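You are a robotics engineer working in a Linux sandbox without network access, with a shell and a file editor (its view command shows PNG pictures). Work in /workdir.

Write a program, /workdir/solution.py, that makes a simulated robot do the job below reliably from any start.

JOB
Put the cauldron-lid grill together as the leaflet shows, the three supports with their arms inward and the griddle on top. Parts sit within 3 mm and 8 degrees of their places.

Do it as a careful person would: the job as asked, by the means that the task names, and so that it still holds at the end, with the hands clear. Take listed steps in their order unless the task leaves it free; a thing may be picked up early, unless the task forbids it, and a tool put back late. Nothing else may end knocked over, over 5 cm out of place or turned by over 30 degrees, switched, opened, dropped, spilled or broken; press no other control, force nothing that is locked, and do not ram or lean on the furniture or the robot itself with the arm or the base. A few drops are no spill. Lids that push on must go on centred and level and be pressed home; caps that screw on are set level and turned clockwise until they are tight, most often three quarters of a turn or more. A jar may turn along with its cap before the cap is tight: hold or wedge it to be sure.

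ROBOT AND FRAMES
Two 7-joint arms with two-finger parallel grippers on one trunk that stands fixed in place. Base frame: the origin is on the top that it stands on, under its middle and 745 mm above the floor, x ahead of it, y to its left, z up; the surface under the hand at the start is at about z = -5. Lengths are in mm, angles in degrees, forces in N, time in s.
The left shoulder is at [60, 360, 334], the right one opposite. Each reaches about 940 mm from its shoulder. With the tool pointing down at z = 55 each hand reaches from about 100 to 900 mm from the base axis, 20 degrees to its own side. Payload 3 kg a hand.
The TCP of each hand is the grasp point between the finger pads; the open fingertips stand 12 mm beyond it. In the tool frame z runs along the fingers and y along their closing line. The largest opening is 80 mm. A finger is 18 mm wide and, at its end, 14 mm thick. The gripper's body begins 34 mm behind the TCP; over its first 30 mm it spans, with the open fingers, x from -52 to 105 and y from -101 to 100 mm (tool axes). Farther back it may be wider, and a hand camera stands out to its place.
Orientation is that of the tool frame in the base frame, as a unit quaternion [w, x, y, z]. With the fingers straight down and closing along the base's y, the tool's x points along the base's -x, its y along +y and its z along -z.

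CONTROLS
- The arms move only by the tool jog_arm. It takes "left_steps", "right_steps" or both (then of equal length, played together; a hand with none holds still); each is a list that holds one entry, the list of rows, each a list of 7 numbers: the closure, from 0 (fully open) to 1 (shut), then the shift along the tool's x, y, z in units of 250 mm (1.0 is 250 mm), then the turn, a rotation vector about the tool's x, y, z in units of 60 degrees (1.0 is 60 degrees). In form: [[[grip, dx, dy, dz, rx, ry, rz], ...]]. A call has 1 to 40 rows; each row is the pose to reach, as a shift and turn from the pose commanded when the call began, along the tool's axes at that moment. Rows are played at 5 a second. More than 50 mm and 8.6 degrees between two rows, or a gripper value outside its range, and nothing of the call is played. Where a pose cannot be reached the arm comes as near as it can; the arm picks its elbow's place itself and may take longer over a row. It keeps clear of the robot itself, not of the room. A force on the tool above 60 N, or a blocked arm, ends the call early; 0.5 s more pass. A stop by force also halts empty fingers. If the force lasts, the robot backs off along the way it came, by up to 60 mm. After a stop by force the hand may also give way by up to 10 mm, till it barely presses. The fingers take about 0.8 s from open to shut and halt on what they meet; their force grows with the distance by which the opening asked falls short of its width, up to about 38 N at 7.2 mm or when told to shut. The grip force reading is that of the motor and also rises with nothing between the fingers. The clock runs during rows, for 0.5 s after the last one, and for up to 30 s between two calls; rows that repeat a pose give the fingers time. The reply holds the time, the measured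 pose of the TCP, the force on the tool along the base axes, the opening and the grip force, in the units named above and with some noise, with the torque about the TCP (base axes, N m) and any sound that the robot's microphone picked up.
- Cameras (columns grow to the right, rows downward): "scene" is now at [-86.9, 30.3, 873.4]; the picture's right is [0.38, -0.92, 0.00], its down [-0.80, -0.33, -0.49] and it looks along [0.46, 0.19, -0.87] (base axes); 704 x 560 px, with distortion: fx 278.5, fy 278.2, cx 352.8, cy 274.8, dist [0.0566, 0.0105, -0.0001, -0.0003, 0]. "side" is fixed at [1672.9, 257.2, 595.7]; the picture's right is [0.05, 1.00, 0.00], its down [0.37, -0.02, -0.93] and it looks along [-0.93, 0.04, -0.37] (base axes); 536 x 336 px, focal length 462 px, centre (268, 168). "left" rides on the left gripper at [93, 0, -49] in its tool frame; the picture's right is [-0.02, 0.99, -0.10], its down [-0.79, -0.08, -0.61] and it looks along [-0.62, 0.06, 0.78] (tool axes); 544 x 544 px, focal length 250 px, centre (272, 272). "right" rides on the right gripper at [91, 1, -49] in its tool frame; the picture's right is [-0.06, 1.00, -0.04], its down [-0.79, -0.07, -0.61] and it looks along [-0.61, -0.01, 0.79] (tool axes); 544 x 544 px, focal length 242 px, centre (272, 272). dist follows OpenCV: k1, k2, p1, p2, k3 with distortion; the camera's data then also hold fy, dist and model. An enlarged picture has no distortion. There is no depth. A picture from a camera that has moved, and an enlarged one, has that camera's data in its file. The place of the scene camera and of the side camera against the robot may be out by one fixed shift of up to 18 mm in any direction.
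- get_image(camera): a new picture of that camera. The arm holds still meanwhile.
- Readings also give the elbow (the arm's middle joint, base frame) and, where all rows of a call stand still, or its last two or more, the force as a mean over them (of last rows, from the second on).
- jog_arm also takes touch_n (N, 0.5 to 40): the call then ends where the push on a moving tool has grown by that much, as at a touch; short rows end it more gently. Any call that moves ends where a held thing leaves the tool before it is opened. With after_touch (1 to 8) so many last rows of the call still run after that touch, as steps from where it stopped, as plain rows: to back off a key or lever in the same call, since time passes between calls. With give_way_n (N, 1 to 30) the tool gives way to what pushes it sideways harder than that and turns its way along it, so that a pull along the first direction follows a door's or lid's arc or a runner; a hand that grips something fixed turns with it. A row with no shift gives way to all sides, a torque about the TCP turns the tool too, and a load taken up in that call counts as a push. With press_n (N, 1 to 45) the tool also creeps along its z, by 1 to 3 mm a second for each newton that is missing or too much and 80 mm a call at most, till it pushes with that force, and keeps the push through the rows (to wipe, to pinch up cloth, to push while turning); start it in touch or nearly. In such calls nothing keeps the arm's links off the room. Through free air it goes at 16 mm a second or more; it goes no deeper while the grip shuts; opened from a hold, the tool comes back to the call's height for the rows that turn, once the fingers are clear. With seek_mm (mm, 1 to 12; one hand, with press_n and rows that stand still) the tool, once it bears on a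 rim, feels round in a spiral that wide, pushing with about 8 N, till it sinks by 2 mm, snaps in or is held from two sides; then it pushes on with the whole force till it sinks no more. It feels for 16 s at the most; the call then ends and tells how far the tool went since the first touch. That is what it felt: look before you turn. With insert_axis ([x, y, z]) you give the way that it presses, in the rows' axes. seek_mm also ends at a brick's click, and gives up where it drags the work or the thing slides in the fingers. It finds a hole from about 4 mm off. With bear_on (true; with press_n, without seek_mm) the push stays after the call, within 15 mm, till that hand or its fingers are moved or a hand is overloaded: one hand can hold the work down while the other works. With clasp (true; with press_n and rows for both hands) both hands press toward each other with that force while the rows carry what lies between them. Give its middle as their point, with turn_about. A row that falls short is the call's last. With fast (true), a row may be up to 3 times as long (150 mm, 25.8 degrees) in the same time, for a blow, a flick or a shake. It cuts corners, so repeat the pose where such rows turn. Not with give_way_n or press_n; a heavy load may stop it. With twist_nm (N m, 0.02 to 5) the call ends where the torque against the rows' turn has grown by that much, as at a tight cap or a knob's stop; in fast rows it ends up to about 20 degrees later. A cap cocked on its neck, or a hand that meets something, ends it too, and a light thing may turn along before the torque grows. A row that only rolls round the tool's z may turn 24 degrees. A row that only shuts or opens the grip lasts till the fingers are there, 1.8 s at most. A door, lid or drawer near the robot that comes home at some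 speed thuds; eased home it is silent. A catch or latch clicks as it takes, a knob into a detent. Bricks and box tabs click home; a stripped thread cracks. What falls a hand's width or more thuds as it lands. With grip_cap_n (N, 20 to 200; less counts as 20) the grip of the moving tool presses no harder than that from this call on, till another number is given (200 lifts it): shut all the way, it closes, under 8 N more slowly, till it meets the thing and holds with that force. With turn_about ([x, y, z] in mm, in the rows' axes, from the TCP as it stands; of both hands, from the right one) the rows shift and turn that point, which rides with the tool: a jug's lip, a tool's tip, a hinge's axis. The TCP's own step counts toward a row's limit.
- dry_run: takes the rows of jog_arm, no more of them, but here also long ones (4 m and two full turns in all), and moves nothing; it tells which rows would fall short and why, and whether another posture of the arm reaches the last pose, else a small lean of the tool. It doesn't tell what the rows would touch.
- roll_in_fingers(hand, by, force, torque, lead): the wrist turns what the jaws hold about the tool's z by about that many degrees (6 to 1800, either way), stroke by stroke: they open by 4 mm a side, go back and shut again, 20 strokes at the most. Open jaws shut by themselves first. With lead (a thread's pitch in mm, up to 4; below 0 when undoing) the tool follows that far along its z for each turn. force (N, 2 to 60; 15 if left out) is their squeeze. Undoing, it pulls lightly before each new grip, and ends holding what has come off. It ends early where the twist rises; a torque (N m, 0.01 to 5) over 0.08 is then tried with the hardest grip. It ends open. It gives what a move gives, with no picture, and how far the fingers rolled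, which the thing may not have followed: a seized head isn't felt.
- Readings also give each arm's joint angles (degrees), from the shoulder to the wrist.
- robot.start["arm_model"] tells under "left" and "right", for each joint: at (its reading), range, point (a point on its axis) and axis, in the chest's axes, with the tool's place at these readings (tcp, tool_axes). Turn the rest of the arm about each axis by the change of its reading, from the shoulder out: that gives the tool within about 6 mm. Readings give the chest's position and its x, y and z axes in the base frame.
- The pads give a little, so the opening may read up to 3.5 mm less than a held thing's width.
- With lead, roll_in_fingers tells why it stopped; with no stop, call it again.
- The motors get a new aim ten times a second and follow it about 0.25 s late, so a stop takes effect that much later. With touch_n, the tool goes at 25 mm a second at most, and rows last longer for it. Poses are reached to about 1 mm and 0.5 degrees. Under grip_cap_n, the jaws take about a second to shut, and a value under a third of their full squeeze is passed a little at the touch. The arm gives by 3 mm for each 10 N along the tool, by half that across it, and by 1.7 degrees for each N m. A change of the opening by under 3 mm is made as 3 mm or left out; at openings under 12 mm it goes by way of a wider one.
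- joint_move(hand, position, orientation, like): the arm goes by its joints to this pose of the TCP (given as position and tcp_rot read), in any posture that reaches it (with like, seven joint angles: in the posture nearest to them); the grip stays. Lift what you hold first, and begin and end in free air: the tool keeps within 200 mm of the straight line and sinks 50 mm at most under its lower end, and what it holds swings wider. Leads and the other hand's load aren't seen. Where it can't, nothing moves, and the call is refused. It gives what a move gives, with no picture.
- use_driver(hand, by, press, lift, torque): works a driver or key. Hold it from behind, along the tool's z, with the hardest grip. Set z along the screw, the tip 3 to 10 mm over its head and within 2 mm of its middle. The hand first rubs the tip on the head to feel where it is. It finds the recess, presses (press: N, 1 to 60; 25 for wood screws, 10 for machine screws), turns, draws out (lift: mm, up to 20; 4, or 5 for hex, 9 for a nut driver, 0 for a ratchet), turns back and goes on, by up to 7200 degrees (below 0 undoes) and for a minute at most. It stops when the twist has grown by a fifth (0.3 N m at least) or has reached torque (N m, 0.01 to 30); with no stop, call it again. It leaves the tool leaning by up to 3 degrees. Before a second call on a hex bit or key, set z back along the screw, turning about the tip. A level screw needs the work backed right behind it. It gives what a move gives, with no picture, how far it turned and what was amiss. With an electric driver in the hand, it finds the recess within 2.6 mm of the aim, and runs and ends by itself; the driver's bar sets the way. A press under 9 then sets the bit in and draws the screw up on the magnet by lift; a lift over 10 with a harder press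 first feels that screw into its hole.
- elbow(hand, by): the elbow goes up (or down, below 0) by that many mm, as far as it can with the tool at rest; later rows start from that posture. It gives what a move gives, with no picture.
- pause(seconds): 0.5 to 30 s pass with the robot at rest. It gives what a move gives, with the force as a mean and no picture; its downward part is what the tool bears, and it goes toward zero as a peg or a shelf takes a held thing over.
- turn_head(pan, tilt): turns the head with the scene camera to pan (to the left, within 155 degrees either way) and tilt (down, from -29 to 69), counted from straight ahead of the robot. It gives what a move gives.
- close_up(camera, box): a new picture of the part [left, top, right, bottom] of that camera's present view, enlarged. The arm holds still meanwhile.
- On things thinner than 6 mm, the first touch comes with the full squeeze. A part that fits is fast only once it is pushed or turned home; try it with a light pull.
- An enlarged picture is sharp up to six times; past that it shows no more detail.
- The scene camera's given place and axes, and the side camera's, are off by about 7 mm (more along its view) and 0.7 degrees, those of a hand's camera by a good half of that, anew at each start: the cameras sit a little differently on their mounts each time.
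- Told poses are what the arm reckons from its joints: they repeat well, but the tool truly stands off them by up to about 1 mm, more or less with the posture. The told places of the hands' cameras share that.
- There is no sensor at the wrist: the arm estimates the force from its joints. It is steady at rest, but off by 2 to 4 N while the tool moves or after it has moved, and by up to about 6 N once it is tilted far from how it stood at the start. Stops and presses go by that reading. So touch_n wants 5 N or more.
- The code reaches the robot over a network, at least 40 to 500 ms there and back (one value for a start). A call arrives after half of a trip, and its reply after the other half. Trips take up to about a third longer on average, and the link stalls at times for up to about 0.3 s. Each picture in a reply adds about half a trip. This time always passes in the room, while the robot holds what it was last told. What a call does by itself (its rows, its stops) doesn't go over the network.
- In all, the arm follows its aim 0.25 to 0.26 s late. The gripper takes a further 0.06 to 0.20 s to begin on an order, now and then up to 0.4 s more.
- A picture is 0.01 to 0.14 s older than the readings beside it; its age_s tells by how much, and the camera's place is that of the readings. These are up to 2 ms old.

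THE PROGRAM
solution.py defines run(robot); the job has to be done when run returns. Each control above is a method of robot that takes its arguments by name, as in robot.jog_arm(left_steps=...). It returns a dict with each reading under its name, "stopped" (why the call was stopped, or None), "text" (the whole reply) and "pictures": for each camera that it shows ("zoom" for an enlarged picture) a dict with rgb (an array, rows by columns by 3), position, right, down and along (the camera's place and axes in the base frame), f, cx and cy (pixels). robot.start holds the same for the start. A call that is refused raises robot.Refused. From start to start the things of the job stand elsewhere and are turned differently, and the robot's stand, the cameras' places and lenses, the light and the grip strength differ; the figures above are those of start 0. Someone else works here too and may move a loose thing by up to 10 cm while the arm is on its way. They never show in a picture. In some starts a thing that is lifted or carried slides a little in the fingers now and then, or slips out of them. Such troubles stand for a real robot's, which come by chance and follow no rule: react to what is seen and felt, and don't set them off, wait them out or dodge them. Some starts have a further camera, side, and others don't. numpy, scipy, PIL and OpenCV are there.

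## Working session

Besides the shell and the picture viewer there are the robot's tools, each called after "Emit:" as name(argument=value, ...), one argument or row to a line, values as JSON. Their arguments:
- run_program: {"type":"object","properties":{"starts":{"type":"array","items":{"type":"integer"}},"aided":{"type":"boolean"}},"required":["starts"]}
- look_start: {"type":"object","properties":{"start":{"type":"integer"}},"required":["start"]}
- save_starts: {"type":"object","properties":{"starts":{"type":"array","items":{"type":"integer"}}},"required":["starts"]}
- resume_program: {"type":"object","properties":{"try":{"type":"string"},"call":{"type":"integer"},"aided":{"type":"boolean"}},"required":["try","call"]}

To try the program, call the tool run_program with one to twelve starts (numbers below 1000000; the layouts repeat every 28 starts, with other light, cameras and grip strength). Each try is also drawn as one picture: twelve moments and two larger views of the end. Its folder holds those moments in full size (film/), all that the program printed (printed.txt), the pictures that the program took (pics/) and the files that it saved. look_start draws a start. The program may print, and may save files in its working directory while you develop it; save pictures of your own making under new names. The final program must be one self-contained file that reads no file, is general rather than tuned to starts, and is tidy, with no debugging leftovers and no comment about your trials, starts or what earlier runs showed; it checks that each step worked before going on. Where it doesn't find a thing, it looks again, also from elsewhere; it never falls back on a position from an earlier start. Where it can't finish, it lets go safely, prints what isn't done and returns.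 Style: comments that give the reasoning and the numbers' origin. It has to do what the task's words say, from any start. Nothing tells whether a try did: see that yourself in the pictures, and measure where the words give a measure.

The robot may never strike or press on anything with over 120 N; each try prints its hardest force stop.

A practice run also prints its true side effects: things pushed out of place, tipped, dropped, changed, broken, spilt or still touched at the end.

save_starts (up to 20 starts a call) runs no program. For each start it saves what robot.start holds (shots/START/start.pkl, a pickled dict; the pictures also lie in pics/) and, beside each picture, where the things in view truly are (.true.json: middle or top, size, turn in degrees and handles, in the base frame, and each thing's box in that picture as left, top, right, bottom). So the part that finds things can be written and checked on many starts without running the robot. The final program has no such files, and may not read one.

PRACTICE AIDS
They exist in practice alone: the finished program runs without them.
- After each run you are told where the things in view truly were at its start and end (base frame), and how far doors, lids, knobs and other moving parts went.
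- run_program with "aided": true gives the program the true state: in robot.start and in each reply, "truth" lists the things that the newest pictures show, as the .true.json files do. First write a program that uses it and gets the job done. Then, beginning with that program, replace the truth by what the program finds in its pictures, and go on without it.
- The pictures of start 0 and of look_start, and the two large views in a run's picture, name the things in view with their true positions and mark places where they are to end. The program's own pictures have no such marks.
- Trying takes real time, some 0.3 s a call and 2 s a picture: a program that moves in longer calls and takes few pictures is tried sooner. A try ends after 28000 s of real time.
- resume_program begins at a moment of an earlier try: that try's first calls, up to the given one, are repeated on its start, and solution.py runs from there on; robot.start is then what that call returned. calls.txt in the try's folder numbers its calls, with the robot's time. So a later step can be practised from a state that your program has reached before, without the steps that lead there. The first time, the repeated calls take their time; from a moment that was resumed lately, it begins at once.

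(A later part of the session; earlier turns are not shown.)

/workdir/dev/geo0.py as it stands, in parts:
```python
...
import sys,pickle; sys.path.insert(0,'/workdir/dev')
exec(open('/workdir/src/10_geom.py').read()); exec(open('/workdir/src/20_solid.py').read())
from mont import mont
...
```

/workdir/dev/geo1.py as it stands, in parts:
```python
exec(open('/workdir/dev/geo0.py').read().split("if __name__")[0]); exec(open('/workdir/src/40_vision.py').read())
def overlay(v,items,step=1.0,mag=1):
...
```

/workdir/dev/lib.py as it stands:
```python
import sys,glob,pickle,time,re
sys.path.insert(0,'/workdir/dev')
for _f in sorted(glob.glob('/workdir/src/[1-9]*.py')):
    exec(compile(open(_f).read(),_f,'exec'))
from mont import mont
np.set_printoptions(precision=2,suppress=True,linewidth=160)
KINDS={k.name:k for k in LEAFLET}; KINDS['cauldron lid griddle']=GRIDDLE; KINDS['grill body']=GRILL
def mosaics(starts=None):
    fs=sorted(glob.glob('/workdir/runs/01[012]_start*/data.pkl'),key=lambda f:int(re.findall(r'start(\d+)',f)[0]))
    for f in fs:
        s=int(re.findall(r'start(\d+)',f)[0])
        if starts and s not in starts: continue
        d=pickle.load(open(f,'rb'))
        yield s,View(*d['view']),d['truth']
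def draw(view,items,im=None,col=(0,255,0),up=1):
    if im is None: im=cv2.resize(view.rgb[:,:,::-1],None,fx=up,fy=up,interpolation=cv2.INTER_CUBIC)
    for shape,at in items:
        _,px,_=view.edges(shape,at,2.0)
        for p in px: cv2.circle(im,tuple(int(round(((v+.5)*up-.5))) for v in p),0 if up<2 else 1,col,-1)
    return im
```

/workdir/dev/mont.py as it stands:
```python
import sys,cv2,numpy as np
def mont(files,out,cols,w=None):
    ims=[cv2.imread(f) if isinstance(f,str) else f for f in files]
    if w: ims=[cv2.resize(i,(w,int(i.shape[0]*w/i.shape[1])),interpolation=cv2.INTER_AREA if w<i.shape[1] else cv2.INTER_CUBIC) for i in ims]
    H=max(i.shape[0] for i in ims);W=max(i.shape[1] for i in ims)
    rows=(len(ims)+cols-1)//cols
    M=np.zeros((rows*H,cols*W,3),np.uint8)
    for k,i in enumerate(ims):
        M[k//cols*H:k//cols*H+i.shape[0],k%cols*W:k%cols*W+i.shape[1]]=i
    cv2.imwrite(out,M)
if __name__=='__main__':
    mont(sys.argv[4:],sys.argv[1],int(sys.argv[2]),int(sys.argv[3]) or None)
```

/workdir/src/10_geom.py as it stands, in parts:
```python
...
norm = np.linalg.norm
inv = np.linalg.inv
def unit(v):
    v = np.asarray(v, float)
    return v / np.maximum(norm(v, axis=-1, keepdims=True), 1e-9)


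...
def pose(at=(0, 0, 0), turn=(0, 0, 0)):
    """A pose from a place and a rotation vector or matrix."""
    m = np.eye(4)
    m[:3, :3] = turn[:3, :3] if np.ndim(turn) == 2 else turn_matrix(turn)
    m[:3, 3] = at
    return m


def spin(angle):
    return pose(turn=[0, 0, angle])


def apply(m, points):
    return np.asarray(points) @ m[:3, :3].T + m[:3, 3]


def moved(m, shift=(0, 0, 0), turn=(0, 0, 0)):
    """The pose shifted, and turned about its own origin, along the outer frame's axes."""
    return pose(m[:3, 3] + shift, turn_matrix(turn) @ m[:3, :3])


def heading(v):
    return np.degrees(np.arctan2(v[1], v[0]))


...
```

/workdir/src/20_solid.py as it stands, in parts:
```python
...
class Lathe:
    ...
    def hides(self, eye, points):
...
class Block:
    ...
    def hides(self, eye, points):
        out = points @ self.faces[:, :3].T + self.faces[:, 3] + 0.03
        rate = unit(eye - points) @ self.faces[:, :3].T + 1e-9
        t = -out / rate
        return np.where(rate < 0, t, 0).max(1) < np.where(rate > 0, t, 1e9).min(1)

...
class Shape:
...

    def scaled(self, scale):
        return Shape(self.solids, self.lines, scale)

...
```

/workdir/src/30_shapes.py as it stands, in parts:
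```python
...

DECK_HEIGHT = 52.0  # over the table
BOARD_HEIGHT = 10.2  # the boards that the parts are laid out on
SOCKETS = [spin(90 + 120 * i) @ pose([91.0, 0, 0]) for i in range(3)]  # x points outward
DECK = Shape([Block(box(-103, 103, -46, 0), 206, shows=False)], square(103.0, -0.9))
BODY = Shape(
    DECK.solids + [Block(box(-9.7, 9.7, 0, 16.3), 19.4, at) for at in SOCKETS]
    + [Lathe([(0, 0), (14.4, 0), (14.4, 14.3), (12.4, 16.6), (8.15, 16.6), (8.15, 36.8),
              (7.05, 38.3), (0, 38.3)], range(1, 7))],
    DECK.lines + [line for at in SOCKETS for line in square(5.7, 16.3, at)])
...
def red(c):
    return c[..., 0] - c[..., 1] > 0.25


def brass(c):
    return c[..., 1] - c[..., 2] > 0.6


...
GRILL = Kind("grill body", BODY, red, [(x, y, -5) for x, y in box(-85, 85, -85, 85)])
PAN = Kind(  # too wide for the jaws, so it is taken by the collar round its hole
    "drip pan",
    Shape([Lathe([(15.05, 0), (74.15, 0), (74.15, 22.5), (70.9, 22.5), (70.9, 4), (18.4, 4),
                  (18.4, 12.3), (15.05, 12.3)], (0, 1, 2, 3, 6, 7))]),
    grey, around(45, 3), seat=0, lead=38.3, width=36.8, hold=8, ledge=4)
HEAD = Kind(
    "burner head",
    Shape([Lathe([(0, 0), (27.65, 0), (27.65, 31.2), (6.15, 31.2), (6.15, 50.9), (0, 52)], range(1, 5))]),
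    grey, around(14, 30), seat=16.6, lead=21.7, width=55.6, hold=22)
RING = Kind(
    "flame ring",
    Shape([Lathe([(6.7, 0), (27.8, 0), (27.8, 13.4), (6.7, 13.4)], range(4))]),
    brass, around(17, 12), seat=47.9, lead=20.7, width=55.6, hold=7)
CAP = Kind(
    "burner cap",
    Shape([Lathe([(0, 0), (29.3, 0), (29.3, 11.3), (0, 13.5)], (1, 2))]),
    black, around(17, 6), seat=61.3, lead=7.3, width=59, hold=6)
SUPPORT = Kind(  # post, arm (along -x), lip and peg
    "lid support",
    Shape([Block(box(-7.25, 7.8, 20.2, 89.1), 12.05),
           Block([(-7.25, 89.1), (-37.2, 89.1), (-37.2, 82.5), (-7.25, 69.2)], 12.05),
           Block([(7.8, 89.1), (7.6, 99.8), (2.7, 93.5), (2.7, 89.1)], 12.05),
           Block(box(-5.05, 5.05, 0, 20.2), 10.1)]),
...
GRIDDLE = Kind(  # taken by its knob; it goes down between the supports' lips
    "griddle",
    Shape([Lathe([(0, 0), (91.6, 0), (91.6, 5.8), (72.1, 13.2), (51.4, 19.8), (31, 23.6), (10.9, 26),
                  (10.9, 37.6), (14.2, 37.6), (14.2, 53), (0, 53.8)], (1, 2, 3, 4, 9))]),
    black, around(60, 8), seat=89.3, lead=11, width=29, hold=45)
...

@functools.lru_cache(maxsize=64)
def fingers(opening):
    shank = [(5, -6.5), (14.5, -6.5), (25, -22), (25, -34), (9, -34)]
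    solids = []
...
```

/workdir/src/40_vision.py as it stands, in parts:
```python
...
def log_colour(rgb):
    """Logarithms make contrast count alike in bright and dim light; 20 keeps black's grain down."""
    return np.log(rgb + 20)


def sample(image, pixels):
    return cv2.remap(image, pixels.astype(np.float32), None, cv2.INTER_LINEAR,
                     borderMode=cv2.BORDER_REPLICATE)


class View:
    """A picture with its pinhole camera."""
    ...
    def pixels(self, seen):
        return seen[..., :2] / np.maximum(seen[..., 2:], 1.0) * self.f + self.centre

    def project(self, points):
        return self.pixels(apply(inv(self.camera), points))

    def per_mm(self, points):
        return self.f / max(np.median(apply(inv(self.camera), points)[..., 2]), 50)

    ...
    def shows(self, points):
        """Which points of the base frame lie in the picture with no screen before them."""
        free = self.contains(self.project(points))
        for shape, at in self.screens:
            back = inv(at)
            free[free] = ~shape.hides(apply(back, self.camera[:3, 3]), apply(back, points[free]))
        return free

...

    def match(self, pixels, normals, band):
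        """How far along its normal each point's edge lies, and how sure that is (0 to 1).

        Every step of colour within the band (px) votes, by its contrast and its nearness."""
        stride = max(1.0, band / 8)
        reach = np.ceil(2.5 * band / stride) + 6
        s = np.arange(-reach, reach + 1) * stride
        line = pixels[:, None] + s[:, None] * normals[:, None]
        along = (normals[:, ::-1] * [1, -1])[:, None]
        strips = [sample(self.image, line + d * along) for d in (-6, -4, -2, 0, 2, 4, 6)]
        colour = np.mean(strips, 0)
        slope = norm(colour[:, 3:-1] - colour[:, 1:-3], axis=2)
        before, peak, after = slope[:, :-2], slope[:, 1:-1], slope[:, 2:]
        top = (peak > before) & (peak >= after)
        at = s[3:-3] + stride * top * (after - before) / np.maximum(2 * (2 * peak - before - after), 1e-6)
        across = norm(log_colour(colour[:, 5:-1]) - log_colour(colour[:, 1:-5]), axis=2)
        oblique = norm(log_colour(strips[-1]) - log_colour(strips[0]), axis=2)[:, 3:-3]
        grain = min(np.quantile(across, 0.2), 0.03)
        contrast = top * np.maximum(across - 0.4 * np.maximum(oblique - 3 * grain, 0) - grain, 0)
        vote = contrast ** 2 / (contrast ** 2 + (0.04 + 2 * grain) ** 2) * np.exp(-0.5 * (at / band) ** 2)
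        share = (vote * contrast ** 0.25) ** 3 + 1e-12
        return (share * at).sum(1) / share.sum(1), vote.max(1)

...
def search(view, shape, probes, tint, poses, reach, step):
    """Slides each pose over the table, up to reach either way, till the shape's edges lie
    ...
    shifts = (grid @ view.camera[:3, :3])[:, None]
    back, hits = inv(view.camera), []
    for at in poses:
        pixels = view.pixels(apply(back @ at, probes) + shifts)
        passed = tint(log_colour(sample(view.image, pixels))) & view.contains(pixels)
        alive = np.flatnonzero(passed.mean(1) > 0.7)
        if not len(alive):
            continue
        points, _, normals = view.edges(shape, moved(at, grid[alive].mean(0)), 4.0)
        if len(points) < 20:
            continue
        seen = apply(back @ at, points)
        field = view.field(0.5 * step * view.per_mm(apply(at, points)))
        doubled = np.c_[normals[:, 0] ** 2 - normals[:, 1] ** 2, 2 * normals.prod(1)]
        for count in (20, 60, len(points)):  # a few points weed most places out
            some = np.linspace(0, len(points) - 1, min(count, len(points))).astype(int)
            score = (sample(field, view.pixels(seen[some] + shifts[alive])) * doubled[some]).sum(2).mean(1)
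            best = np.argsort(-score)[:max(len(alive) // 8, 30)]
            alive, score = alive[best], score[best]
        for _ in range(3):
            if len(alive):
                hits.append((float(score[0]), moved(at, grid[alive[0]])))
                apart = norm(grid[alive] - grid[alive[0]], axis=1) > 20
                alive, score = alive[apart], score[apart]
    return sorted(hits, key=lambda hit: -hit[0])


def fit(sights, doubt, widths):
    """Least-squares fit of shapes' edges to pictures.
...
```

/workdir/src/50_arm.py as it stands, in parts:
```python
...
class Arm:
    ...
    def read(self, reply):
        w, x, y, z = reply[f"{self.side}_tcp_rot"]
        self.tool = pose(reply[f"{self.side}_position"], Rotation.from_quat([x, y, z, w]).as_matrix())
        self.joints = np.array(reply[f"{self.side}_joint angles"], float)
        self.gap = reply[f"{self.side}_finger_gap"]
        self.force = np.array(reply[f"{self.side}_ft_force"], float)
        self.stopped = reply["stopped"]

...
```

```bash
cd /workdir && python3 - <<'E'
import re
p='src/30_shapes.py'; s=open(p).read()
s=s.replace("return c[..., 0] - c[..., 1] > 0.25","return c[..., 0] - c[..., 1] > 0.3")
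s=s.replace("return c[..., 1] - c[..., 2] > 0.6","return c[..., 1] - c[..., 2] > 0.5")
open(p,'w').write(s)
E
cat > dev/t2.py <<'E'
exec(open('/workdir/dev/lib.py').read())
def sized(at,k): return at@np.diag([k,k,k,1.0])
def find_body(view):
    poses=[sized(pose([450,0,-5+DECK_HEIGHT*k],[0,0,yaw]),k) for k in (0.86,0.92,0.98,1.04,1.1) for yaw in range(0,90,5)]
    hits=search(view,DECK,GRILL.probes,red,poses,450,6)
    res=[]
    for score,at in hits[:3]:
        place=lambda x:sized(moved(at,[x[0],x[1],0],x[2:5]),1+x[5])
        x,found=fit([(view,DECK,place)],[8,8,.7,.7,4,.05],[5,4,3,2,1.5,1])
        at2=place(x)
        for q in range(4):
            a=at2@spin(90*q)
            place=lambda x:sized(moved(a,[x[0],x[1],0],x[2:5]),1+x[5])
            x,found=fit([(view,BODY,place)],[3,3,.7,.7,1,.02],[1.5,1,.7])
            res.append((found,place(x),score))
    return sorted(res,key=lambda r:-r[0])
if __name__=='__main__':
  for s,v,truth in mosaics():
    t0=time.time(); r=find_body(v); t=[t for t in truth if t['name']=='grill body'][0]
    at=r[0][1]; k=norm(at[:3,0])
    c=apply(pose(t['centre'],[0,0,t['yaw']]),[0,4.2,0])
    print(s,np.array([x[0] for x in r[:5]]),'%.2f'%r[0][2],at[:2,3]-c[:2],'%.1f'%(heading(at[:3,0])-t['yaw']),'%.3f %.3f'%(k,t['size'][1]/214.4),'%.1fs'%(time.time()-t0))
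E
python3 dev/t2.py
```

```text
0 [0.13 0.13 0.12 0.11 0.09] 0.85 [-37.43  23.09] 2.7 0.855 0.998 1.8s
1 [0.17 0.17 0.16 0.16 0.15] 0.85 [-25.33   8.26] -90.2 0.927 0.947 1.7s
2 [0.31 0.24 0.22 0.21 0.2 ] 0.90 [0.67 4.41] 1.9 0.973 1.017 1.4s
3 [0.18 0.18 0.16 0.16 0.16] 0.89 [-45.69   8.16] -90.5 0.856 1.012 1.8s
4 [0.22 0.2  0.2  0.2  0.19] 0.94 [-78.66 539.76] -93.4 1.049 1.045 1.3s
5 [0.2  0.16 0.16 0.16 0.15] 0.82 [  2.91 -15.03] -0.0 0.920 0.896 1.5s
6 [0.15 0.14 0.12 0.12 0.11] 0.86 [-299.92  -25.21] -90.0 0.901 0.979 1.4s
7 [0.22 0.2  0.2  0.18 0.18] 0.94 [120.71 535.21] -85.9 1.044 0.947 1.6s
8 [0.2  0.18 0.17 0.15 0.14] 0.86 [-27.09  -2.52] -90.2 0.921 0.928 1.7s
9 [0.19 0.15 0.14 0.14 0.14] 0.83 [-7.85 12.37] 0.0 0.919 0.914 1.2s
10 [0.21 0.19 0.19 0.18 0.18] 0.94 [187.2 587.1] 6.0 1.004 0.919 1.4s
11 [0.16 0.12 0.1  0.1  0.09] 0.80 [-19.33 -12.31] 0.6 0.848 0.919 1.4s
12 [0.21 0.2  0.2  0.2  0.2 ] 0.95 [245.83 477.26] -90.6 1.055 1.045 1.5s
14 [0.22 0.21 0.2  0.19 0.19] 0.95 [184.39 501.07] 90.3 1.001 0.989 1.5s
17 [0.11 0.1  0.1  0.1  0.09] 0.86 [-17.49  10.29] 92.7 0.849 0.933 1.3s
19 [0.15 0.14 0.13 0.12 0.12] 0.81 [-22.17  10.65] 90.0 0.916 0.979 1.3s
20 [0.19 0.18 0.17 0.16 0.15] 0.89 [-11.2  -11.37] 0.8 0.917 0.984 1.7s
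22 [0.35 0.18 0.17 0.17 0.15] 0.86 [-9.64 23.52] -0.8 1.002 1.035 1.3s
25 [0.13 0.11 0.11 0.11 0.11] 0.85 [-16.02 -10.92] -0.8 0.857 0.942 1.8s
```

```bash
cd /workdir && sed -i 's/Block(box(-103, 103, -46, 0), 206, shows=False)/Block(box(-103, 103, -46, -0.9), 206, shows=False)/' src/30_shapes.py && python3 dev/t2.py
```

```text
0 [0.7  0.39 0.38 0.38 0.24] 0.75 [ 8.23 13.07] 0.5 1.001 0.998 2.2s
1 [0.36 0.36 0.28 0.28 0.27] 0.76 [-9.63 23.57] 0.5 0.969 0.947 2.0s
2 [0.71 0.7  0.41 0.41 0.4 ] 0.86 [4.61 0.98] 0.9 1.025 1.017 1.6s
3 [0.74 0.74 0.4  0.4  0.39] 0.65 [-9.11  8.86] -0.6 1.019 1.012 1.8s
4 [0.74 0.44 0.43 0.41 0.24] 0.85 [-9.99 -0.51] 0.2 1.045 1.045 1.5s
5 [0.73 0.73 0.4  0.4  0.4 ] 0.69 [23.63 -3.45] 0.1 0.909 0.896 1.6s
6 [0.72 0.41 0.4  0.39 0.27] 0.77 [-1.24 -2.2 ] 0.8 0.976 0.979 1.6s
7 [0.72 0.44 0.4  0.4  0.27] 0.71 [1.24 6.61] -0.7 0.947 0.947 1.6s
8 [0.73 0.73 0.45 0.45 0.41] 0.78 [  0.94 -12.32] -0.9 0.946 0.928 1.8s
9 [0.72 0.72 0.42 0.42 0.39] 0.71 [8.72 3.54] 0.0 0.916 0.914 1.3s
10 [0.72 0.43 0.39 0.39 0.25] 0.79 [  3.06 -15.14] 0.8 0.937 0.919 1.6s
11 [0.74 0.4  0.38 0.38 0.26] 0.76 [-13.11  -2.74] 0.4 0.925 0.919 1.2s
12 [0.72 0.45 0.45 0.4  0.4 ] 0.68 [  7.07 -11.04] -0.8 1.068 1.045 1.7s
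14 [0.7  0.43 0.39 0.39 0.27] 0.78 [ 4.61 -3.49] -0.0 0.991 0.989 1.6s
17 [0.7  0.43 0.4  0.38 0.38] 0.67 [18.8  -6.59] 0.0 0.949 0.933 1.6s
19 [0.72 0.42 0.4  0.39 0.29] 0.76 [14.13  5.25] -0.3 0.990 0.979 1.4s
20 [0.72 0.72 0.39 0.39 0.39] 0.73 [13.62 -0.12] 0.9 0.995 0.984 2.0s
22 [0.72 0.39 0.39 0.38 0.26] 0.79 [-9.2  26.07] -0.6 1.028 1.035 1.4s
25 [0.71 0.43 0.41 0.4  0.26] 0.84 [ 9.6  -6.26] -0.8 0.933 0.942 2.0s
```

```bash
cd /workdir && cat > src/45_find.py <<'E'
# ------------------------------------------------------------------ finding things

@dataclass(eq=False)
class Thing:
    kind: Kind
    at: np.ndarray
    scale: float
    found: float = 0  # the share of its edges that showed

    @property
    def shape(self):
        return self.kind.shape.scaled(self.scale)

    @property
    def points(self):
        return apply(self.at, self.shape.points)

    @property
    def place(self):
        return self.at[:3, 3]


def sized(at, scale):
    return at @ np.diag([scale, scale, scale, 1.0])


def refine(view, shape, at, doubt, widths=(2.5, 2, 1.5, 1, 0.7, 0.5, 0.35)):
    """(share of edges found, pose) after a fit of shift and turn, each held by its doubt."""
    def place(x):
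        return moved(at, x[:3], x[3:])
    x, found = fit([(view, shape, place)], doubt, widths)
    return found, place(x)


def best_of(fits):
    return max(fits, key=lambda f: f[0], default=(0.0, None))


def find_body(view):
    """The body in an overview: first its square deck, then which way round its sockets stand."""
    def standing(x, y, yaw, scale):
        return sized(pose([x, y, TABLE_GUESS + DECK_HEIGHT * scale], [0, 0, yaw]), scale)

    scales, fits = np.arange(0.83, 1.15, 0.06), []
    decks = search(view, DECK, GRILL.probes, red,
                   [standing(450, 0, yaw, scale) for scale in scales for yaw in range(0, 90, 5)], 450, 6)
    for _, deck in decks[:3]:
        poses = [standing(*deck[:2, 3], heading(deck[:, 0]) + quarter + turn, scale)
                 for scale in np.r_[scales, scales + 0.03] for quarter in (0, 90, 180, 270) for turn in (-2, 0, 2)]
        for _, at in search(view, BODY, GRILL.probes, red, poses, 24, 3)[:2]:
            def place(x, first=np.r_[at[:2, 3], heading(at[:, 0]), norm(at[:, 0])]):
                return standing(*first + x)
            x, found = fit([(view, BODY, place)], [8, 8, 4, 0.05], (3, 2, 1.5, 1, 0.7))
            fits.append((found, place(x)))
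    found, at = best_of(fits)
    if found < 0.5:  # the right way round gives about 0.7, a wrong one 0.4
        return None
    scale = norm(at[:, 0])
    return Thing(GRILL, sized(at, 1 / scale), scale, found)


def resting_poses(kind, scale, table):
    """The ways in which a part may be laid out, at x = y = 0."""
    board = table + BOARD_HEIGHT * scale
    if kind is SUPPORT:  # it stands loosely in a holder, and its arm tips it by about 3 degrees
        return [pose([0, 0, board], [0, 0, yaw]) @ pose(turn=[0, -2.8, 0]) for yaw in range(0, 360, 10)]
    poses = [pose([0, 0, board]), pose([0, 0, table])]
    radius = scale * kind.shape.points[:, 0].max()
    for span in (1.1, 1.7):  # or it leans from the table onto a board's edge, so many radii away
        tilt = np.degrees(np.arcsin((board - table) / (span * radius)))
        poses += [pose([0, 0, table + (board - table) / span], apply(spin(yaw), [tilt, 0, 0]))
                  for yaw in range(0, 360, 45)]
    return poses


def find_parts(view, kind, scale, table, middles, reach, step):
    """The places near the middles where the picture shows a part of this kind, the best first."""
    shape = kind.shape.scaled(scale)
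    poses = [moved(at, [x, y, 0]) for at in resting_poses(kind, scale, table) for x, y, *_ in middles]
    tried, things = [], []
    for _, at in search(view, shape, scale * np.array(kind.probes), kind.tint, poses, reach, step):
        if sum(norm(at[:3, 3] - other) < 20 for other in tried) < 3 and len(tried) < 24:
            tried.append(at[:3, 3])
            lean = 1.5 if kind is SUPPORT else 4
            found, at = refine(view, shape, at, [5, 5, 2, lean, lean, 8])
            things.append(Thing(kind, at, scale, found))
    things.sort(key=lambda thing: -thing.found)
    return [thing for i, thing in enumerate(things)
            if all(norm(thing.place - other.place) > 20 for other in things[:i])]


E
python3 - <<'E'
p='/workdir/src/30_shapes.py'; s=open(p).read()
s=s.replace("DECK_HEIGHT = 52.0  # over the table\n","TABLE_GUESS = -5.0  # good to 10 mm; enough to aim the first close pictures\nDECK_HEIGHT = 52.0  # over the table\n")
open(p,'w').write(s)
p='/workdir/src/20_solid.py'; s=open(p).read()
s=s.replace("    def scaled(self, scale):\n","    @functools.lru_cache(maxsize=64)\n    def scaled(self, scale):\n")
open(p,'w').write(s)
E
cat > dev/t3.py <<'E'
exec(open('/workdir/dev/lib.py').read())
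starts=[int(a) for a in sys.argv[1:]]
for s,v,truth in mosaics(starts):
    t0=time.time(); b=find_body(v); t=[t for t in truth if t['name']=='grill body'][0]
    k=t['size'][1]/214.4; table=t['foot_top_z'][0]
    c=apply(pose(t['centre'],[0,0,t['yaw']]),[0,4.2,0]); true=pose([c[0],c[1],table+52*k],[0,0,t['yaw']])
    print(s,'%.2f'%b.found,b.place[:2]-c[:2],'%.1f'%(heading(b.at[:3,0])-t['yaw']),'%.3f %.3f'%(b.scale,k),'%.1fs'%(time.time()-t0))
    f,seen=refine(v,BODY.scaled(k),b.at,[15,15,15,.7,.7,2],(4,3,2,1.5,1,.7))
    v.camera=true@inv(seen)@v.camera
    mids=[c[:2]+[x,y] for x in range(-480,481,240) for y in range(-480,481,240) if np.hypot(x,y)<600]
    for kind in (GRIDDLE,PAN,SUPPORT,HEAD,RING,CAP):
        t0=time.time()
        th=find_parts(v,kind,k,table,mids,120,3)
        T=[np.array(t['centre']) for t in truth if KINDS.get(t['name']) is kind]
        out=[]
        for x in th[:len(T)+2]:
            P=x.shape.points; cc=apply(x.at,(P.min(0)+P.max(0))/2)
            d=min(norm(cc-t) for t in T)
            out.append('%.2f%s'%(x.found,'(%.1f)'%d if d<20 else 'X'))
        print('   ',kind.name,*out,'%.1fs'%(time.time()-t0),end=';')
    print()
E
export OMP_NUM_THREADS=1; (python3 dev/t3.py 0 1 2 3 4 5 6 7 8 9 > /tmp/a.txt &  python3 dev/t3.py 10 11 12 14 17 19 20 22 25 > /tmp/b.txt; wait); cat /tmp/a.txt /tmp/b.txt
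```

```text
0 0.68 [ 7.7  12.79] 0.4 0.999 0.998 4.4s
    griddle 0.53(5.6) 0.12X 0.11X 2.2s;    drip pan 0.57(2.8) 0.25X 0.21X 4.1s;    lid support 0.65X 0.65X 0.65X 0.64(1.2) 0.64(1.4) 3.8s;    burner head 0.77(1.3) 0.37X 0.37X 3.4s;    flame ring 0.90(15.4) 0.25X 0.24X 1.3s;    burner cap 0.47X 0.45(4.6) 0.32X 1.5s;
1 0.71 [-9.04 19.16] 0.2 0.947 0.947 3.6s
    griddle 0.63(2.5) 0.23X 0.15X 2.4s;    drip pan 0.65(2.0) 0.28X 0.24X 4.2s;    lid support 0.70(2.7) 0.68(3.0) 0.66X 0.65X 0.65X 3.8s;    burner head 0.80(3.3) 0.42X 0.38X 3.6s;    flame ring 0.88(18.0) 0.7s;    burner cap 0.90(7.0) 0.59X 0.31X 1.6s;
2 0.67 [5.33 1.05] 1.0 1.023 1.017 3.6s
    griddle 0.59(4.3) 0.15X 0.12X 2.6s;    drip pan 0.67(1.6) 0.27X 0.26X 4.7s;    lid support 0.63X 0.62X 0.57X 0.57X 0.56X 4.5s;    burner head 0.66(3.4) 0.45X 0.35X 3.9s;    flame ring 0.77(19.6) 0.25X 0.19X 1.0s;    burner cap 0.84(4.7) 0.53X 0.42X 1.8s;
3 0.72 [-8.24  9.11] -0.6 1.018 1.012 4.4s
    griddle 0.56(4.5) 0.13X 0.11X 2.5s;    drip pan 0.57(3.5) 0.25X 0.25X 4.1s;    lid support 0.65X 0.63X 0.62X 0.61X 0.61X 3.7s;    burner head 0.66(2.5) 0.40X 0.40X 3.4s;    flame ring 0.79(13.2) 0.27X 0.25X 1.2s;    burner cap 0.92(4.0) 0.61X 0.31X 1.4s;
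4 0.69 [-9.7  -0.58] 0.2 1.042 1.045 3.4s
    griddle 0.62(3.6) 0.16X 0.12X 2.8s;    drip pan 0.50(1.6) 0.25X 0.24X 4.9s;    lid support 0.58X 0.58X 0.57X 0.56X 0.56X 5.0s;    burner head 0.75(2.3) 0.46X 0.43X 4.0s;    flame ring 0.81(15.0) 0.24X 0.18X 1.1s;    burner cap 0.91(17.0) 0.56X 0.47X 1.8s;
5 0.72 [23.9 -3.3] 0.3 0.910 0.896 2.8s
    griddle 0.58(3.1) 0.14X 0.12X 2.1s;    drip pan 0.61(1.7) 0.27X 0.23X 3.8s;    lid support 0.65X 0.63X 0.60X 0.57X 0.56X 3.5s;    burner head 0.75(1.2) 0.44X 0.36X 3.3s;    flame ring 0.83(15.3) 0.32X 0.30(17.9) 1.1s;    burner cap 0.91(15.5) 0.60X 0.35X 1.4s;
6 0.69 [-0.8  -2.16] 0.7 0.974 0.979 3.2s
    griddle 0.46(2.5) 0.14X 0.12X 2.2s;    drip pan 0.72(3.3) 0.27X 0.23X 4.2s;    lid support 0.69X 0.66X 0.65X 0.65(2.3) 0.61X 4.7s;    burner head 0.78(3.2) 0.42X 0.39X 3.8s;    flame ring 0.77(18.6) 0.26X 0.25X 1.0s;    burner cap 0.64(4.8) 0.58X 0.42X 1.9s;
7 0.71 [0.63 6.88] -0.7 0.943 0.947 3.4s
    griddle 0.49(4.1) 0.21X 0.21X 2.1s;    drip pan 0.72(2.9) 0.27X 0.23X 4.0s;    lid support 0.71X 0.60X 0.60X 0.59X 0.58X 4.1s;    burner head 0.57(2.4) 0.45X 0.42X 3.4s;    flame ring 0.84(17.1) 0.23X 0.21X 1.2s;    burner cap 0.91(16.1) 0.50X 0.39X 1.5s;
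8 0.69 [  0.28 -12.37] -0.8 0.944 0.928 3.4s
    griddle 0.55(3.3) 0.21X 0.19X 2.8s;    drip pan 0.56(1.6) 0.27X 0.23X 4.4s;    lid support 0.69X 0.69(2.2) 0.68(2.8) 0.66(2.2) 0.64X 4.9s;    burner head 0.69(1.7) 0.41X 0.35X 3.7s;    flame ring 0.79(12.4) 0.26X 0.20X 1.0s;    burner cap 0.92(15.1) 0.43X 0.37X 1.9s;
9 0.71 [8.95 3.49] 0.1 0.915 0.914 2.7s
    griddle 0.47(11.3) 0.17X 0.16X 2.7s;    drip pan 0.61(1.3) 0.24X 0.22X 4.6s;    lid support 0.68X 0.66X 0.60X 0.60X 0.57X 4.8s;    burner head 0.68(3.3) 0.41X 0.41X 4.4s;    flame ring 0.81(16.7) 0.33(18.7) 0.15X 0.8s;    burner cap 0.74(7.2) 0.50X 0.45X 1.8s;
10 0.68 [  2.77 -14.8 ] 1.0 0.934 0.919 3.6s
    griddle 0.60(3.3) 0.24X 0.18X 2.1s;    drip pan 0.71(2.2) 0.29X 0.24X 3.9s;    lid support 0.64X 0.63X 0.61X 0.59X 0.58X 4.0s;    burner head 0.56(2.5) 0.45X 0.37X 3.4s;    flame ring 0.82(15.3) 0.27X 0.24X 1.3s;    burner cap 0.91(5.3) 0.61X 0.52X 1.4s;
11 0.71 [-13.02  -2.71] 0.5 0.923 0.919 2.7s
    griddle 0.60(2.8) 0.17X 0.14X 2.2s;    drip pan 0.73(2.4) 0.29X 0.25X 4.0s;    lid support 0.61X 0.60X 0.58X 0.57X 0.57X 3.7s;    burner head 0.80(1.4) 0.42X 0.36X 3.5s;    flame ring 0.79(14.2) 0.29X 0.27X 1.9s;    burner cap 0.91(15.1) 0.49X 0.40X 1.6s;
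12 0.71 [  6.36 -10.54] -0.7 1.067 1.045 3.8s
    griddle 0.64(3.1) 0.21X 0.18X 2.1s;    drip pan 0.79(1.7) 0.24X 0.23X 4.3s;    lid support 0.58X 0.58X 0.57X 0.57X 0.57X 4.3s;    burner head 0.71(1.3) 0.36X 0.36X 3.4s;    flame ring 0.88(3.1) 0.29(17.9) 0.25X 1.3s;    burner cap 0.92(2.2) 0.52X 0.38X 1.5s;
14 0.69 [ 4.47 -3.45] -0.0 0.988 0.989 3.6s
    griddle 0.61(6.2) 0.16X 0.15X 2.4s;    drip pan 0.53(2.2) 0.29X 0.22X 4.9s;    lid support 0.70X 0.62X 0.58X 0.57X 0.57X 4.3s;    burner head 0.53(2.7) 0.44X 0.41X 3.9s;    flame ring 0.86(3.5) 0.32X 0.31X 1.2s;    burner cap 0.91(5.1) 0.51X 0.41X 1.5s;
17 0.68 [17.57 -6.71] 0.1 0.950 0.933 3.1s
    griddle 0.58(4.0) 0.18X 0.13X 3.0s;    drip pan 0.55(2.1) 0.25X 0.24X 4.9s;    lid support 0.64X 0.58X 0.57X 0.57X 0.57X 4.8s;    burner head 0.64(2.3) 0.42X 0.38X 4.1s;    flame ring 0.81(15.9) 0.25X 0.24X 1.3s;    burner cap 0.90(18.5) 0.48X 0.48X 1.8s;
19 0.70 [13.93  5.27] -0.2 0.987 0.979 3.1s
    griddle 0.57(3.8) 0.15X 0.15X 2.7s;    drip pan 0.71(3.0) 0.26X 0.23X 4.6s;    lid support 0.68(2.9) 0.66(2.4) 0.66X 0.65(3.3) 0.58X 4.7s;    burner head 0.80(2.3) 0.36X 0.35X 4.2s;    flame ring 0.88(15.6) 0.26X 0.24X 0.9s;    burner cap 0.80(4.4) 0.46X 0.38X 1.8s;
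20 0.68 [13.31 -0.16] 1.2 0.993 0.984 3.4s
    griddle 0.61(5.6) 0.17X 0.14X 1.9s;    drip pan 0.54(2.2) 0.27X 0.24X 3.7s;    lid support 0.68X 0.65(1.4) 0.63X 0.62(1.7) 0.62X 3.1s;    burner head 0.57(3.2) 0.41X 0.38X 3.3s;    flame ring 0.86(17.1) 0.21X 0.20X 1.0s;    burner cap 0.91(18.5) 0.36X 0.28X 1.3s;
22 0.64 [-8.39 26.17] -0.9 1.027 1.035 3.0s
    griddle 0.54(4.1) 0.20X 0.20X 2.3s;    drip pan 0.57(3.7) 0.25X 0.24X 4.5s;    lid support 0.58X 0.55X 0.54X 0.53X 0.52X 4.5s;    burner head 0.67(3.3) 0.59X 0.48X 3.9s;    flame ring 0.84(4.3) 0.29X 0.21X 1.1s;    burner cap 0.94(3.5) 0.59X 0.42X 1.6s;
25 0.68 [ 9.41 -6.31] -0.7 0.931 0.942 3.5s
    griddle 0.59(2.5) 0.19X 0.17X 2.0s;    drip pan 0.54(1.8) 0.24X 0.22X 3.8s;    lid support 0.67X 0.66X 0.65X 0.64X 0.59X 3.3s;    burner head 0.77(2.6) 0.40X 0.40X 3.2s;    flame ring 0.77(14.0) 0.34(19.9) 0.25X 1.2s;    burner cap 0.88(2.7) 0.47X 0.41X 1.3s;
```

```bash
cd /workdir && cat >> dev/lib.py <<'E'
def corrected(v,truth):
    b=find_body(v); t=[t for t in truth if t['name']=='grill body'][0]
    k=t['size'][1]/214.4; table=t['foot_top_z'][0]
    c=apply(pose(t['centre'],[0,0,t['yaw']]),[0,4.2,0]); true=pose([c[0],c[1],table+52*k],[0,0,t['yaw']])
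    f,seen=refine(v,BODY.scaled(k),b.at,[15,15,15,.7,.7,2],(4,3,2,1.5,1,.7))
    v.camera=true@inv(seen)@v.camera
    return true,k,table
def crop(view,pts,m=30,up=3):
    px=view.project(pts); lo=np.clip(px.min(0)-m,0,view.size).astype(int); hi=np.clip(px.max(0)+m,0,view.size).astype(int)
    w=View(view.rgb[lo[1]:hi[1],lo[0]:hi[0]],view.camera,view.f,view.centre-lo); w.screens=view.screens
    return w
E
cat > dev/t4.py <<'E'
exec(open('/workdir/dev/lib.py').read())
ims=[]
for s,v,truth in mosaics([2,4,10,22]):
    b,k,table=corrected(v,truth); c=b[:3,3]
    mids=[c[:2]+[x,y] for x in range(-480,481,240) for y in range(-480,481,240) if np.hypot(x,y)<600]
    th=find_parts(v,SUPPORT,k,table,mids,120,3)
    T=np.array([t['centre'] for t in truth if t['name']=='lid support'])
    print(s,T); 
    for x in th[:6]: print('  ',x.place,round(heading(x.at[:,0])),round(x.found,2))
    w=crop(v,T,80)
    ims.append(draw(w,[(x.shape,x.at) for x in th[:5]],up=3))
mont(ims,'dev/m.png',4,450)
E
python3 dev/t4.py
```

```text
2 [[167. 160.  57.]
 [224. 162.  57.]
 [282. 164.  57.]]
   [35.01 40.06  7.35] -2 0.63
   [60.22 39.38  7.39] -1 0.62
   [431.83 567.5    7.23] 48 0.57
   [396.64 528.54   7.36] 48 0.57
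   [375.48 505.11   7.4 ] 48 0.56
   [ 129.74 -365.35    7.56] -62 0.55
4 [[179.  65.  55.]
 [236.  49.  55.]
 [293.  33.  55.]]
   [563.34 326.08   3.63] 27 0.58
   [539.33 313.72   3.6 ] 27 0.58
   [593.89 341.78   3.79] 27 0.57
   [ 135.09 -369.45    3.55] -62 0.56
   [616.99 353.61   3.62] 27 0.56
   [754.45 461.27   3.46] 30 0.53
10 [[236.  68.  52.]
 [280.  39.  52.]
 [323.  10.  52.]]
   [ 137.94 -376.      5.68] -62 0.64
   [ 63.51 -34.03   5.45] 0 0.63
   [59.31 37.82  5.4 ] -1 0.61
   [ 244.6  -307.37    5.37] -42 0.59
   [644.13 159.57   5.46] 12 0.58
   [10.71 45.1   5.41] 178 0.48
22 [[871.  90.  53.]
 [813.  79.  53.]
 [756.  68.  53.]]
   [ 731.95 -338.51    1.28] -23 0.58
   [ 755.27 -347.86    1.3 ] 155 0.55
   [ 949.32 -237.15    1.08] 168 0.54
   [ 812.22 -352.46    1.91] 156 0.53
   [ 55.09 -25.1    1.58] 1 0.52
   [ 704.78 -332.78    1.94] -26 0.46
```

View /workdir/dev/m.png

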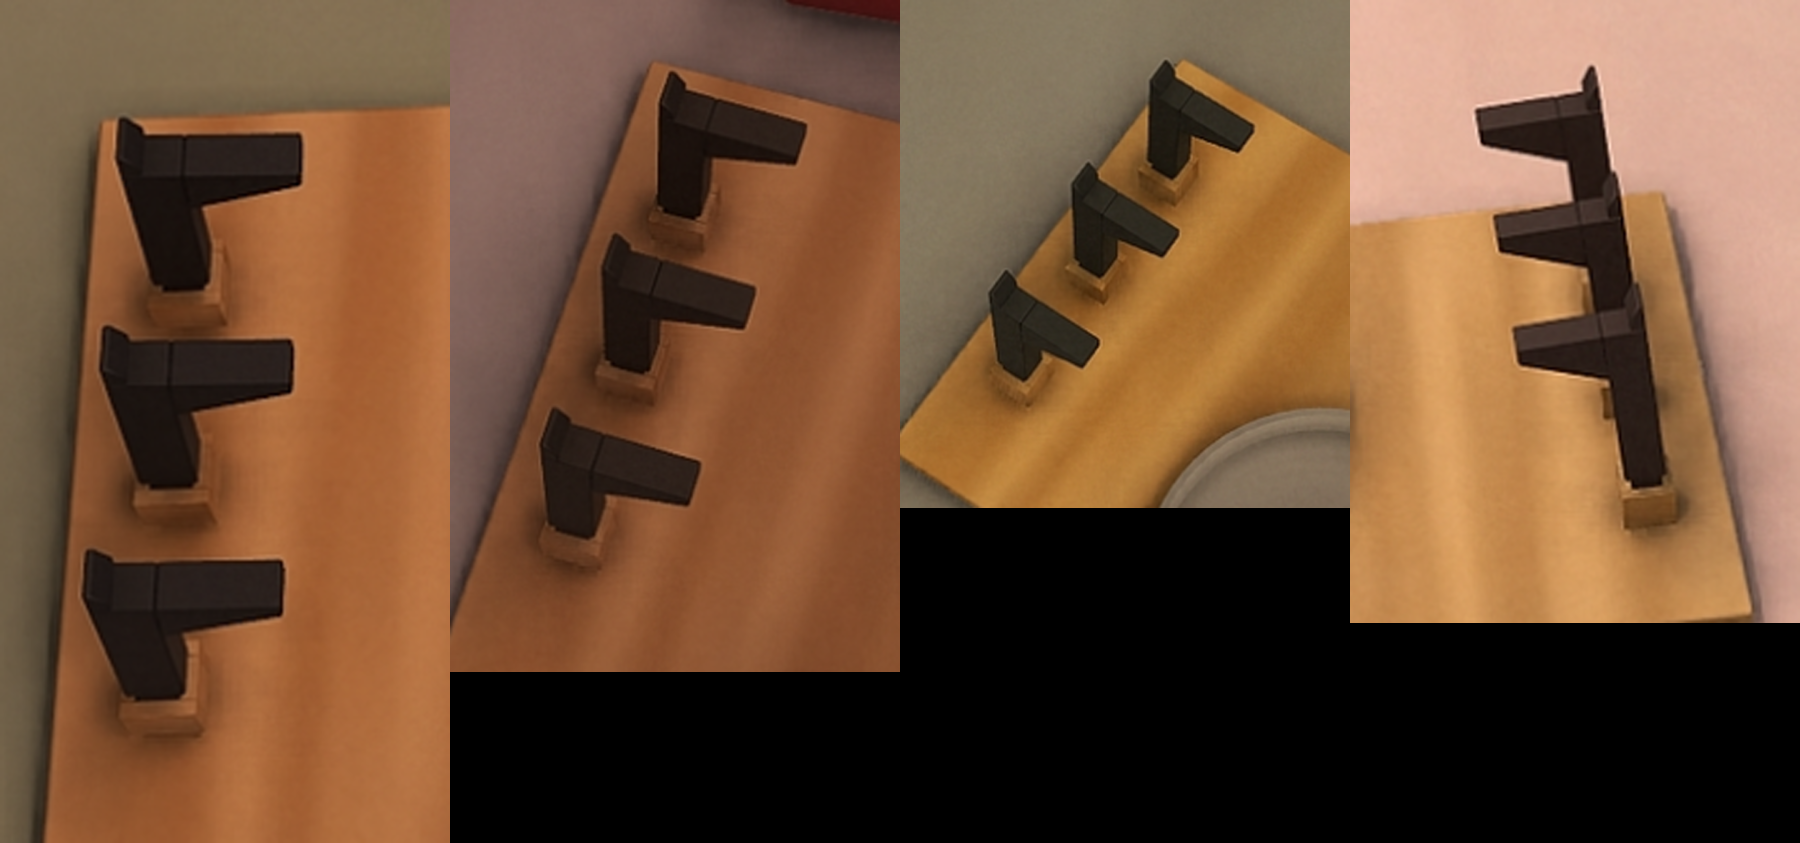

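```bash
cd /workdir && python3 - <<'E'
p='/workdir/src/40_vision.py'; s=open(p).read()
s=s.replace('''    def match(self, pixels, normals, band):''','''    def outline(self, shape, at, width):
        """Pairs of points, that far (mm) inside and outside the shape's silhouette."""
        eye = apply(inv(at), self.camera[:3, 3])
        edges = shape.edges(eye, 4.0)
        rays = unit(edges[:, :3] - eye)
        pairs = edges[:, None, :3] + unit(np.cross(edges[:, 3:], rays))[:, None] * [[width], [-width]]
        inside = shape.hides(eye, (eye + 3 * (pairs - eye)).reshape(-1, 3)).reshape(-1, 2)
        pairs[inside[:, 1]] = pairs[inside[:, 1], ::-1]
        return pairs[(inside.sum(1) == 1) & self.shows(apply(at, edges[:, :3]))]

    def standout(self, inner, outer):
        """Near 1 where the inner pixels share a colour that the outer ones lack, else near 0."""
        inner, outer = (log_colour(sample(self.image, pixels)) for pixels in (inner, outer))
        own = np.median(inner, 1, keepdims=True)
        return np.tanh((norm(outer - own, axis=2) - norm(inner - own, axis=2)) / 0.3).mean(1)

    def match(self, pixels, normals, band):''')
old=s[s.index("        points, _, normals = view.edges(shape, moved(at, grid[alive].mean(0)), 4.0)"):s.index("        for _ in range(3):\n            if len(alive):")]
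new='''        typical = moved(at, grid[alive].mean(0))
        points, _, normals = view.edges(shape, typical, 4.0)
        pairs = apply(back @ at, view.outline(shape, typical, step))
        if len(points) < 20 or len(pairs) < 8:
            continue
        seen = apply(back @ at, points)
        field = view.field(0.5 * step * view.per_mm(apply(at, points)))
        doubled = np.c_[normals[:, 0] ** 2 - normals[:, 1] ** 2, 2 * normals.prod(1)]
        for count in (16, 50, 300):  # a few points weed most places out
            some, ends = (np.linspace(0, n - 1, min(count, n)).astype(int) for n in (len(points), len(pairs)))
            score = (sample(field, view.pixels(seen[some] + shifts[alive])) * doubled[some]).sum(2).mean(1)
            score += 0.5 * view.standout(*(view.pixels(pairs[ends, i] + shifts[alive]) for i in (0, 1)))
            best = np.argsort(-score)[:max(len(alive) // 8, 30)]
            alive, score = alive[best], score[best]
'''
s=s.replace(old,new)
open(p,'w').write(s)
p='/workdir/src/45_find.py'; s=open(p).read()
s=s.replace("[5, 5, 2, lean, lean, 8])\n            things.append(Thing(kind, at, scale, found))","""[5, 5, 2, lean, lean, 8])
            pairs = view.project(apply(at, view.outline(shape, at, 1.5)))
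            if len(pairs) >= 8:
                things.append(Thing(kind, at, scale, found + 0.5 * view.standout(pairs[None, :, 0], pairs[None, :, 1])[0]))""")
open(p,'w').write(s)
E
sed -i "s/^    print(s,'%.2f'%b.found.*/    print(s,'%.2f'%b.found,'%.1f'%(heading(b.at[:3,0])-t['yaw']),end=' ')/; s/print('   ',kind.name,\*out,'%.1fs'%(time.time()-t0),end=';')/print('',kind.name[-4:],*out,'%.0fs'%(time.time()-t0),end=';')/; s/th\[:len(T)+2\]/th[:len(T)+1]/; s/(%.1f)/(%.0f)/" dev/t3.py
export OMP_NUM_THREADS=1; (python3 dev/t3.py 0 1 2 3 4 5 6 7 8 9 > /tmp/a.txt &  python3 dev/t3.py 10 11 12 14 17 19 20 22 25 > /tmp/b.txt; wait); cat /tmp/a.txt /tmp/b.txt
```

```text
0 0.68 0.4  ddle 0.88(11) 0.21X 2s;  pan 1.03(2) 0.41X 8s; port 1.08(1) 1.05(2) 1.02X 1.01X 5s; head 0.76(1) 0.55X 8s; ring 1.15(15) 0.51X 2s;  cap 1.06(4) 0.51X 2s;
1 0.71 0.2  ddle 0.93(3) 0.25X 3s;  pan 1.02(2) 0.43X 9s; port 1.04(3) 1.03(3) 0.99X 0.98X 6s; head 0.88(3) 0.64X 8s; ring 1.04(19) 1s;  cap 1.33(3) 0.82X 2s;
2 0.67 1.0  ddle 1.00(4) 0.21X 3s;  pan 1.00(2) 0.42X 9s; port 1.03(3) 1.01(3) 1.00(4) 0.89X 8s; head 0.91(3) 0.67X 9s; ring 1.22(20) 0.43X 1s;  cap 1.10(4) 0.62X 3s;
3 0.72 -0.6  ddle 0.95(4) 0.19X 3s;  pan 1.02(3) 0.41X 9s; port 1.16(4) 1.15(4) 1.14(2) 0.98X 5s; head 0.94(2) 0.64X 7s; ring 1.19(1) 0.45X 2s;  cap 1.35(9) 0.87X 2s;
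4 0.69 0.2  ddle 0.97(4) 0.25X 4s;  pan 1.10(0) 0.41X 10s; port 1.03(1) 1.02(1) 1.00(1) 0.87X 8s; head 0.82(2) 0.70X 9s; ring 0.94(8) 0.47X 1s;  cap 1.25(16) 0.76X 3s;
5 0.72 0.3  ddle 1.05(3) 0.19X 3s;  pan 0.94(2) 0.44X 9s; port 1.04(1) 1.01(2) 0.97X 0.96X 6s; head 0.87(1) 0.74X 7s; ring 0.92(15) 0.52X 1s;  cap 1.31(15) 0.86X 2s;
6 0.69 0.7  ddle 0.95(16) 0.27X 4s;  pan 1.05(3) 0.42X 10s; port 1.09(3) 1.08(2) 1.03(3) 0.90X 9s; head 0.92(3) 0.59X 9s; ring 0.98(19) 0.39X 1s;  cap 0.90(5) 0.84X 3s;
7 0.71 -0.7  ddle 0.82(4) 0.35X 2s;  pan 0.79(3) 0.44X 8s; port 1.00(3) 1.00(2) 0.98(2) 0.85X 6s; head 0.81(2) 0.71X 7s; ring 1.06(17) 0.48X 1s;  cap 1.36(16) 0.62X 2s;
8 0.69 -0.8  ddle 0.92(3) 0.26X 4s;  pan 1.08(2) 0.42X 9s; port 1.15(2) 1.11(3) 1.10(2) 0.97X 8s; head 0.66X 0.61(2) 9s; ring 1.13(2) 0.32X 1s;  cap 1.23(15) 0.51X 3s;
9 0.71 0.1  ddle 0.92(4) 0.26X 3s;  pan 1.05(2) 0.42X 10s; port 1.06(1) 1.02(1) 0.99(2) 0.97X 7s; head 0.99(3) 0.74X 9s; ring 1.13(9) 0.43(19) 1s;  cap 1.15(7) 0.62X 3s;
10 0.69 1.0  ddle 0.98(3) 0.31X 2s;  pan 1.14(2) 0.44X 8s; port 0.95(3) 0.95(3) 0.92X 0.89X 6s; head 0.85(3) 0.80X 8s; ring 1.06(15) 0.41X 2s;  cap 1.26(10) 0.85X 2s;
11 0.71 0.5  ddle 0.96(3) 0.27X 2s;  pan 1.19(2) 0.44X 9s; port 0.98(2) 0.97(2) 0.92X 0.90X 5s; head 0.87(1) 0.67X 8s; ring 1.04(2) 0.52X 3s;  cap 1.36(15) 0.62X 2s;
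12 0.71 -0.7  ddle 1.01(3) 0.26X 3s;  pan 1.01(2) 0.40X 8s; port 0.93(1) 0.93(0) 0.85X 0.82X 6s; head 0.96(1) 0.63X 8s; ring 1.10(8) 0.39X 2s;  cap 1.28(15) 0.59X 2s;
14 0.69 -0.0  ddle 0.89(2) 0.22X 3s;  pan 1.02(2) 0.46X 10s; port 0.96X 0.95(2) 0.95(2) 0.89X 7s; head 0.72(4) 0.68X 8s; ring 1.00(3) 0.61X 1s;  cap 1.11(3) 0.60X 2s;
17 0.68 0.1  ddle 1.00(4) 0.24X 4s;  pan 0.83(1) 0.43X 10s; port 1.10(1) 1.07(2) 1.05(2) 1.02X 8s; head 0.75(2) 0.64X 8s; ring 0.98(16) 0.45X 2s;  cap 1.24(10) 0.71X 3s;
19 0.70 -0.2  ddle 0.89(4) 0.30X 4s;  pan 0.78(2) 0.42X 11s; port 1.13(3) 1.10(2) 1.09(3) 0.96X 8s; head 0.99(2) 0.53X 9s; ring 1.13(7) 0.43X 1s;  cap 1.21(4) 0.59X 3s;
20 0.68 1.2  ddle 0.86(10) 0.21X 2s;  pan 0.95(1) 0.40X 8s; port 1.07(1) 1.02(2) 0.96(2) 0.95X 5s; head 0.63X 0.56X 7s; ring 1.02(9) 0.41X 1s;  cap 1.23(5) 0.52X 2s;
22 0.64 -0.9  ddle 0.95(4) 0.26X 3s;  pan 0.67(4) 0.35X 10s; port 1.03(3) 0.91(7) 0.79X 0.79X 7s; head 1.02X 0.75(5) 8s; ring 1.14(4) 0.44X 1s;  cap 1.32(3) 0.58X 2s;
25 0.68 -0.7  ddle 0.97(3) 0.18X 2s;  pan 0.86(3) 0.41X 7s; port 1.12(1) 1.10(3) 1.08(2) 0.98X 4s; head 0.97(3) 0.69X 6s; ring 0.81(15) 0.46X 1s;  cap 1.20(6) 0.59X 2s;
```

```bash
cd /workdir && cat > dev/t4.py <<'E'
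exec(open('/workdir/dev/lib.py').read())
ims=[]
for s,v,truth in mosaics([0,8,14,20,22]):
    b,k,table=corrected(v,truth); c=b[:3,3]
    mids=[c[:2]+[x,y] for x in range(-480,481,240) for y in range(-480,481,240) if np.hypot(x,y)<600]
    for kind,n in ((SUPPORT,5),(HEAD,3)):
        th=find_parts(v,kind,k,table,mids,120,3)
        for x in th[:n]:
            p=v.project(x.points).mean(0); 
            lo=np.clip(p-70,0,v.size-140).astype(int)
            w=View(v.rgb[lo[1]:lo[1]+140,lo[0]:lo[0]+140],v.camera,v.f,v.centre-lo)
            im=draw(w,[(x.shape,x.at)],up=1.6); cv2.putText(im,'%d %.2f'%(s,x.found),(3,15),0,.5,(0,255,255)); ims.append(im)
mont(ims,'dev/m.png',8)
E
python3 dev/t4.py
```

```text
(no output)
```

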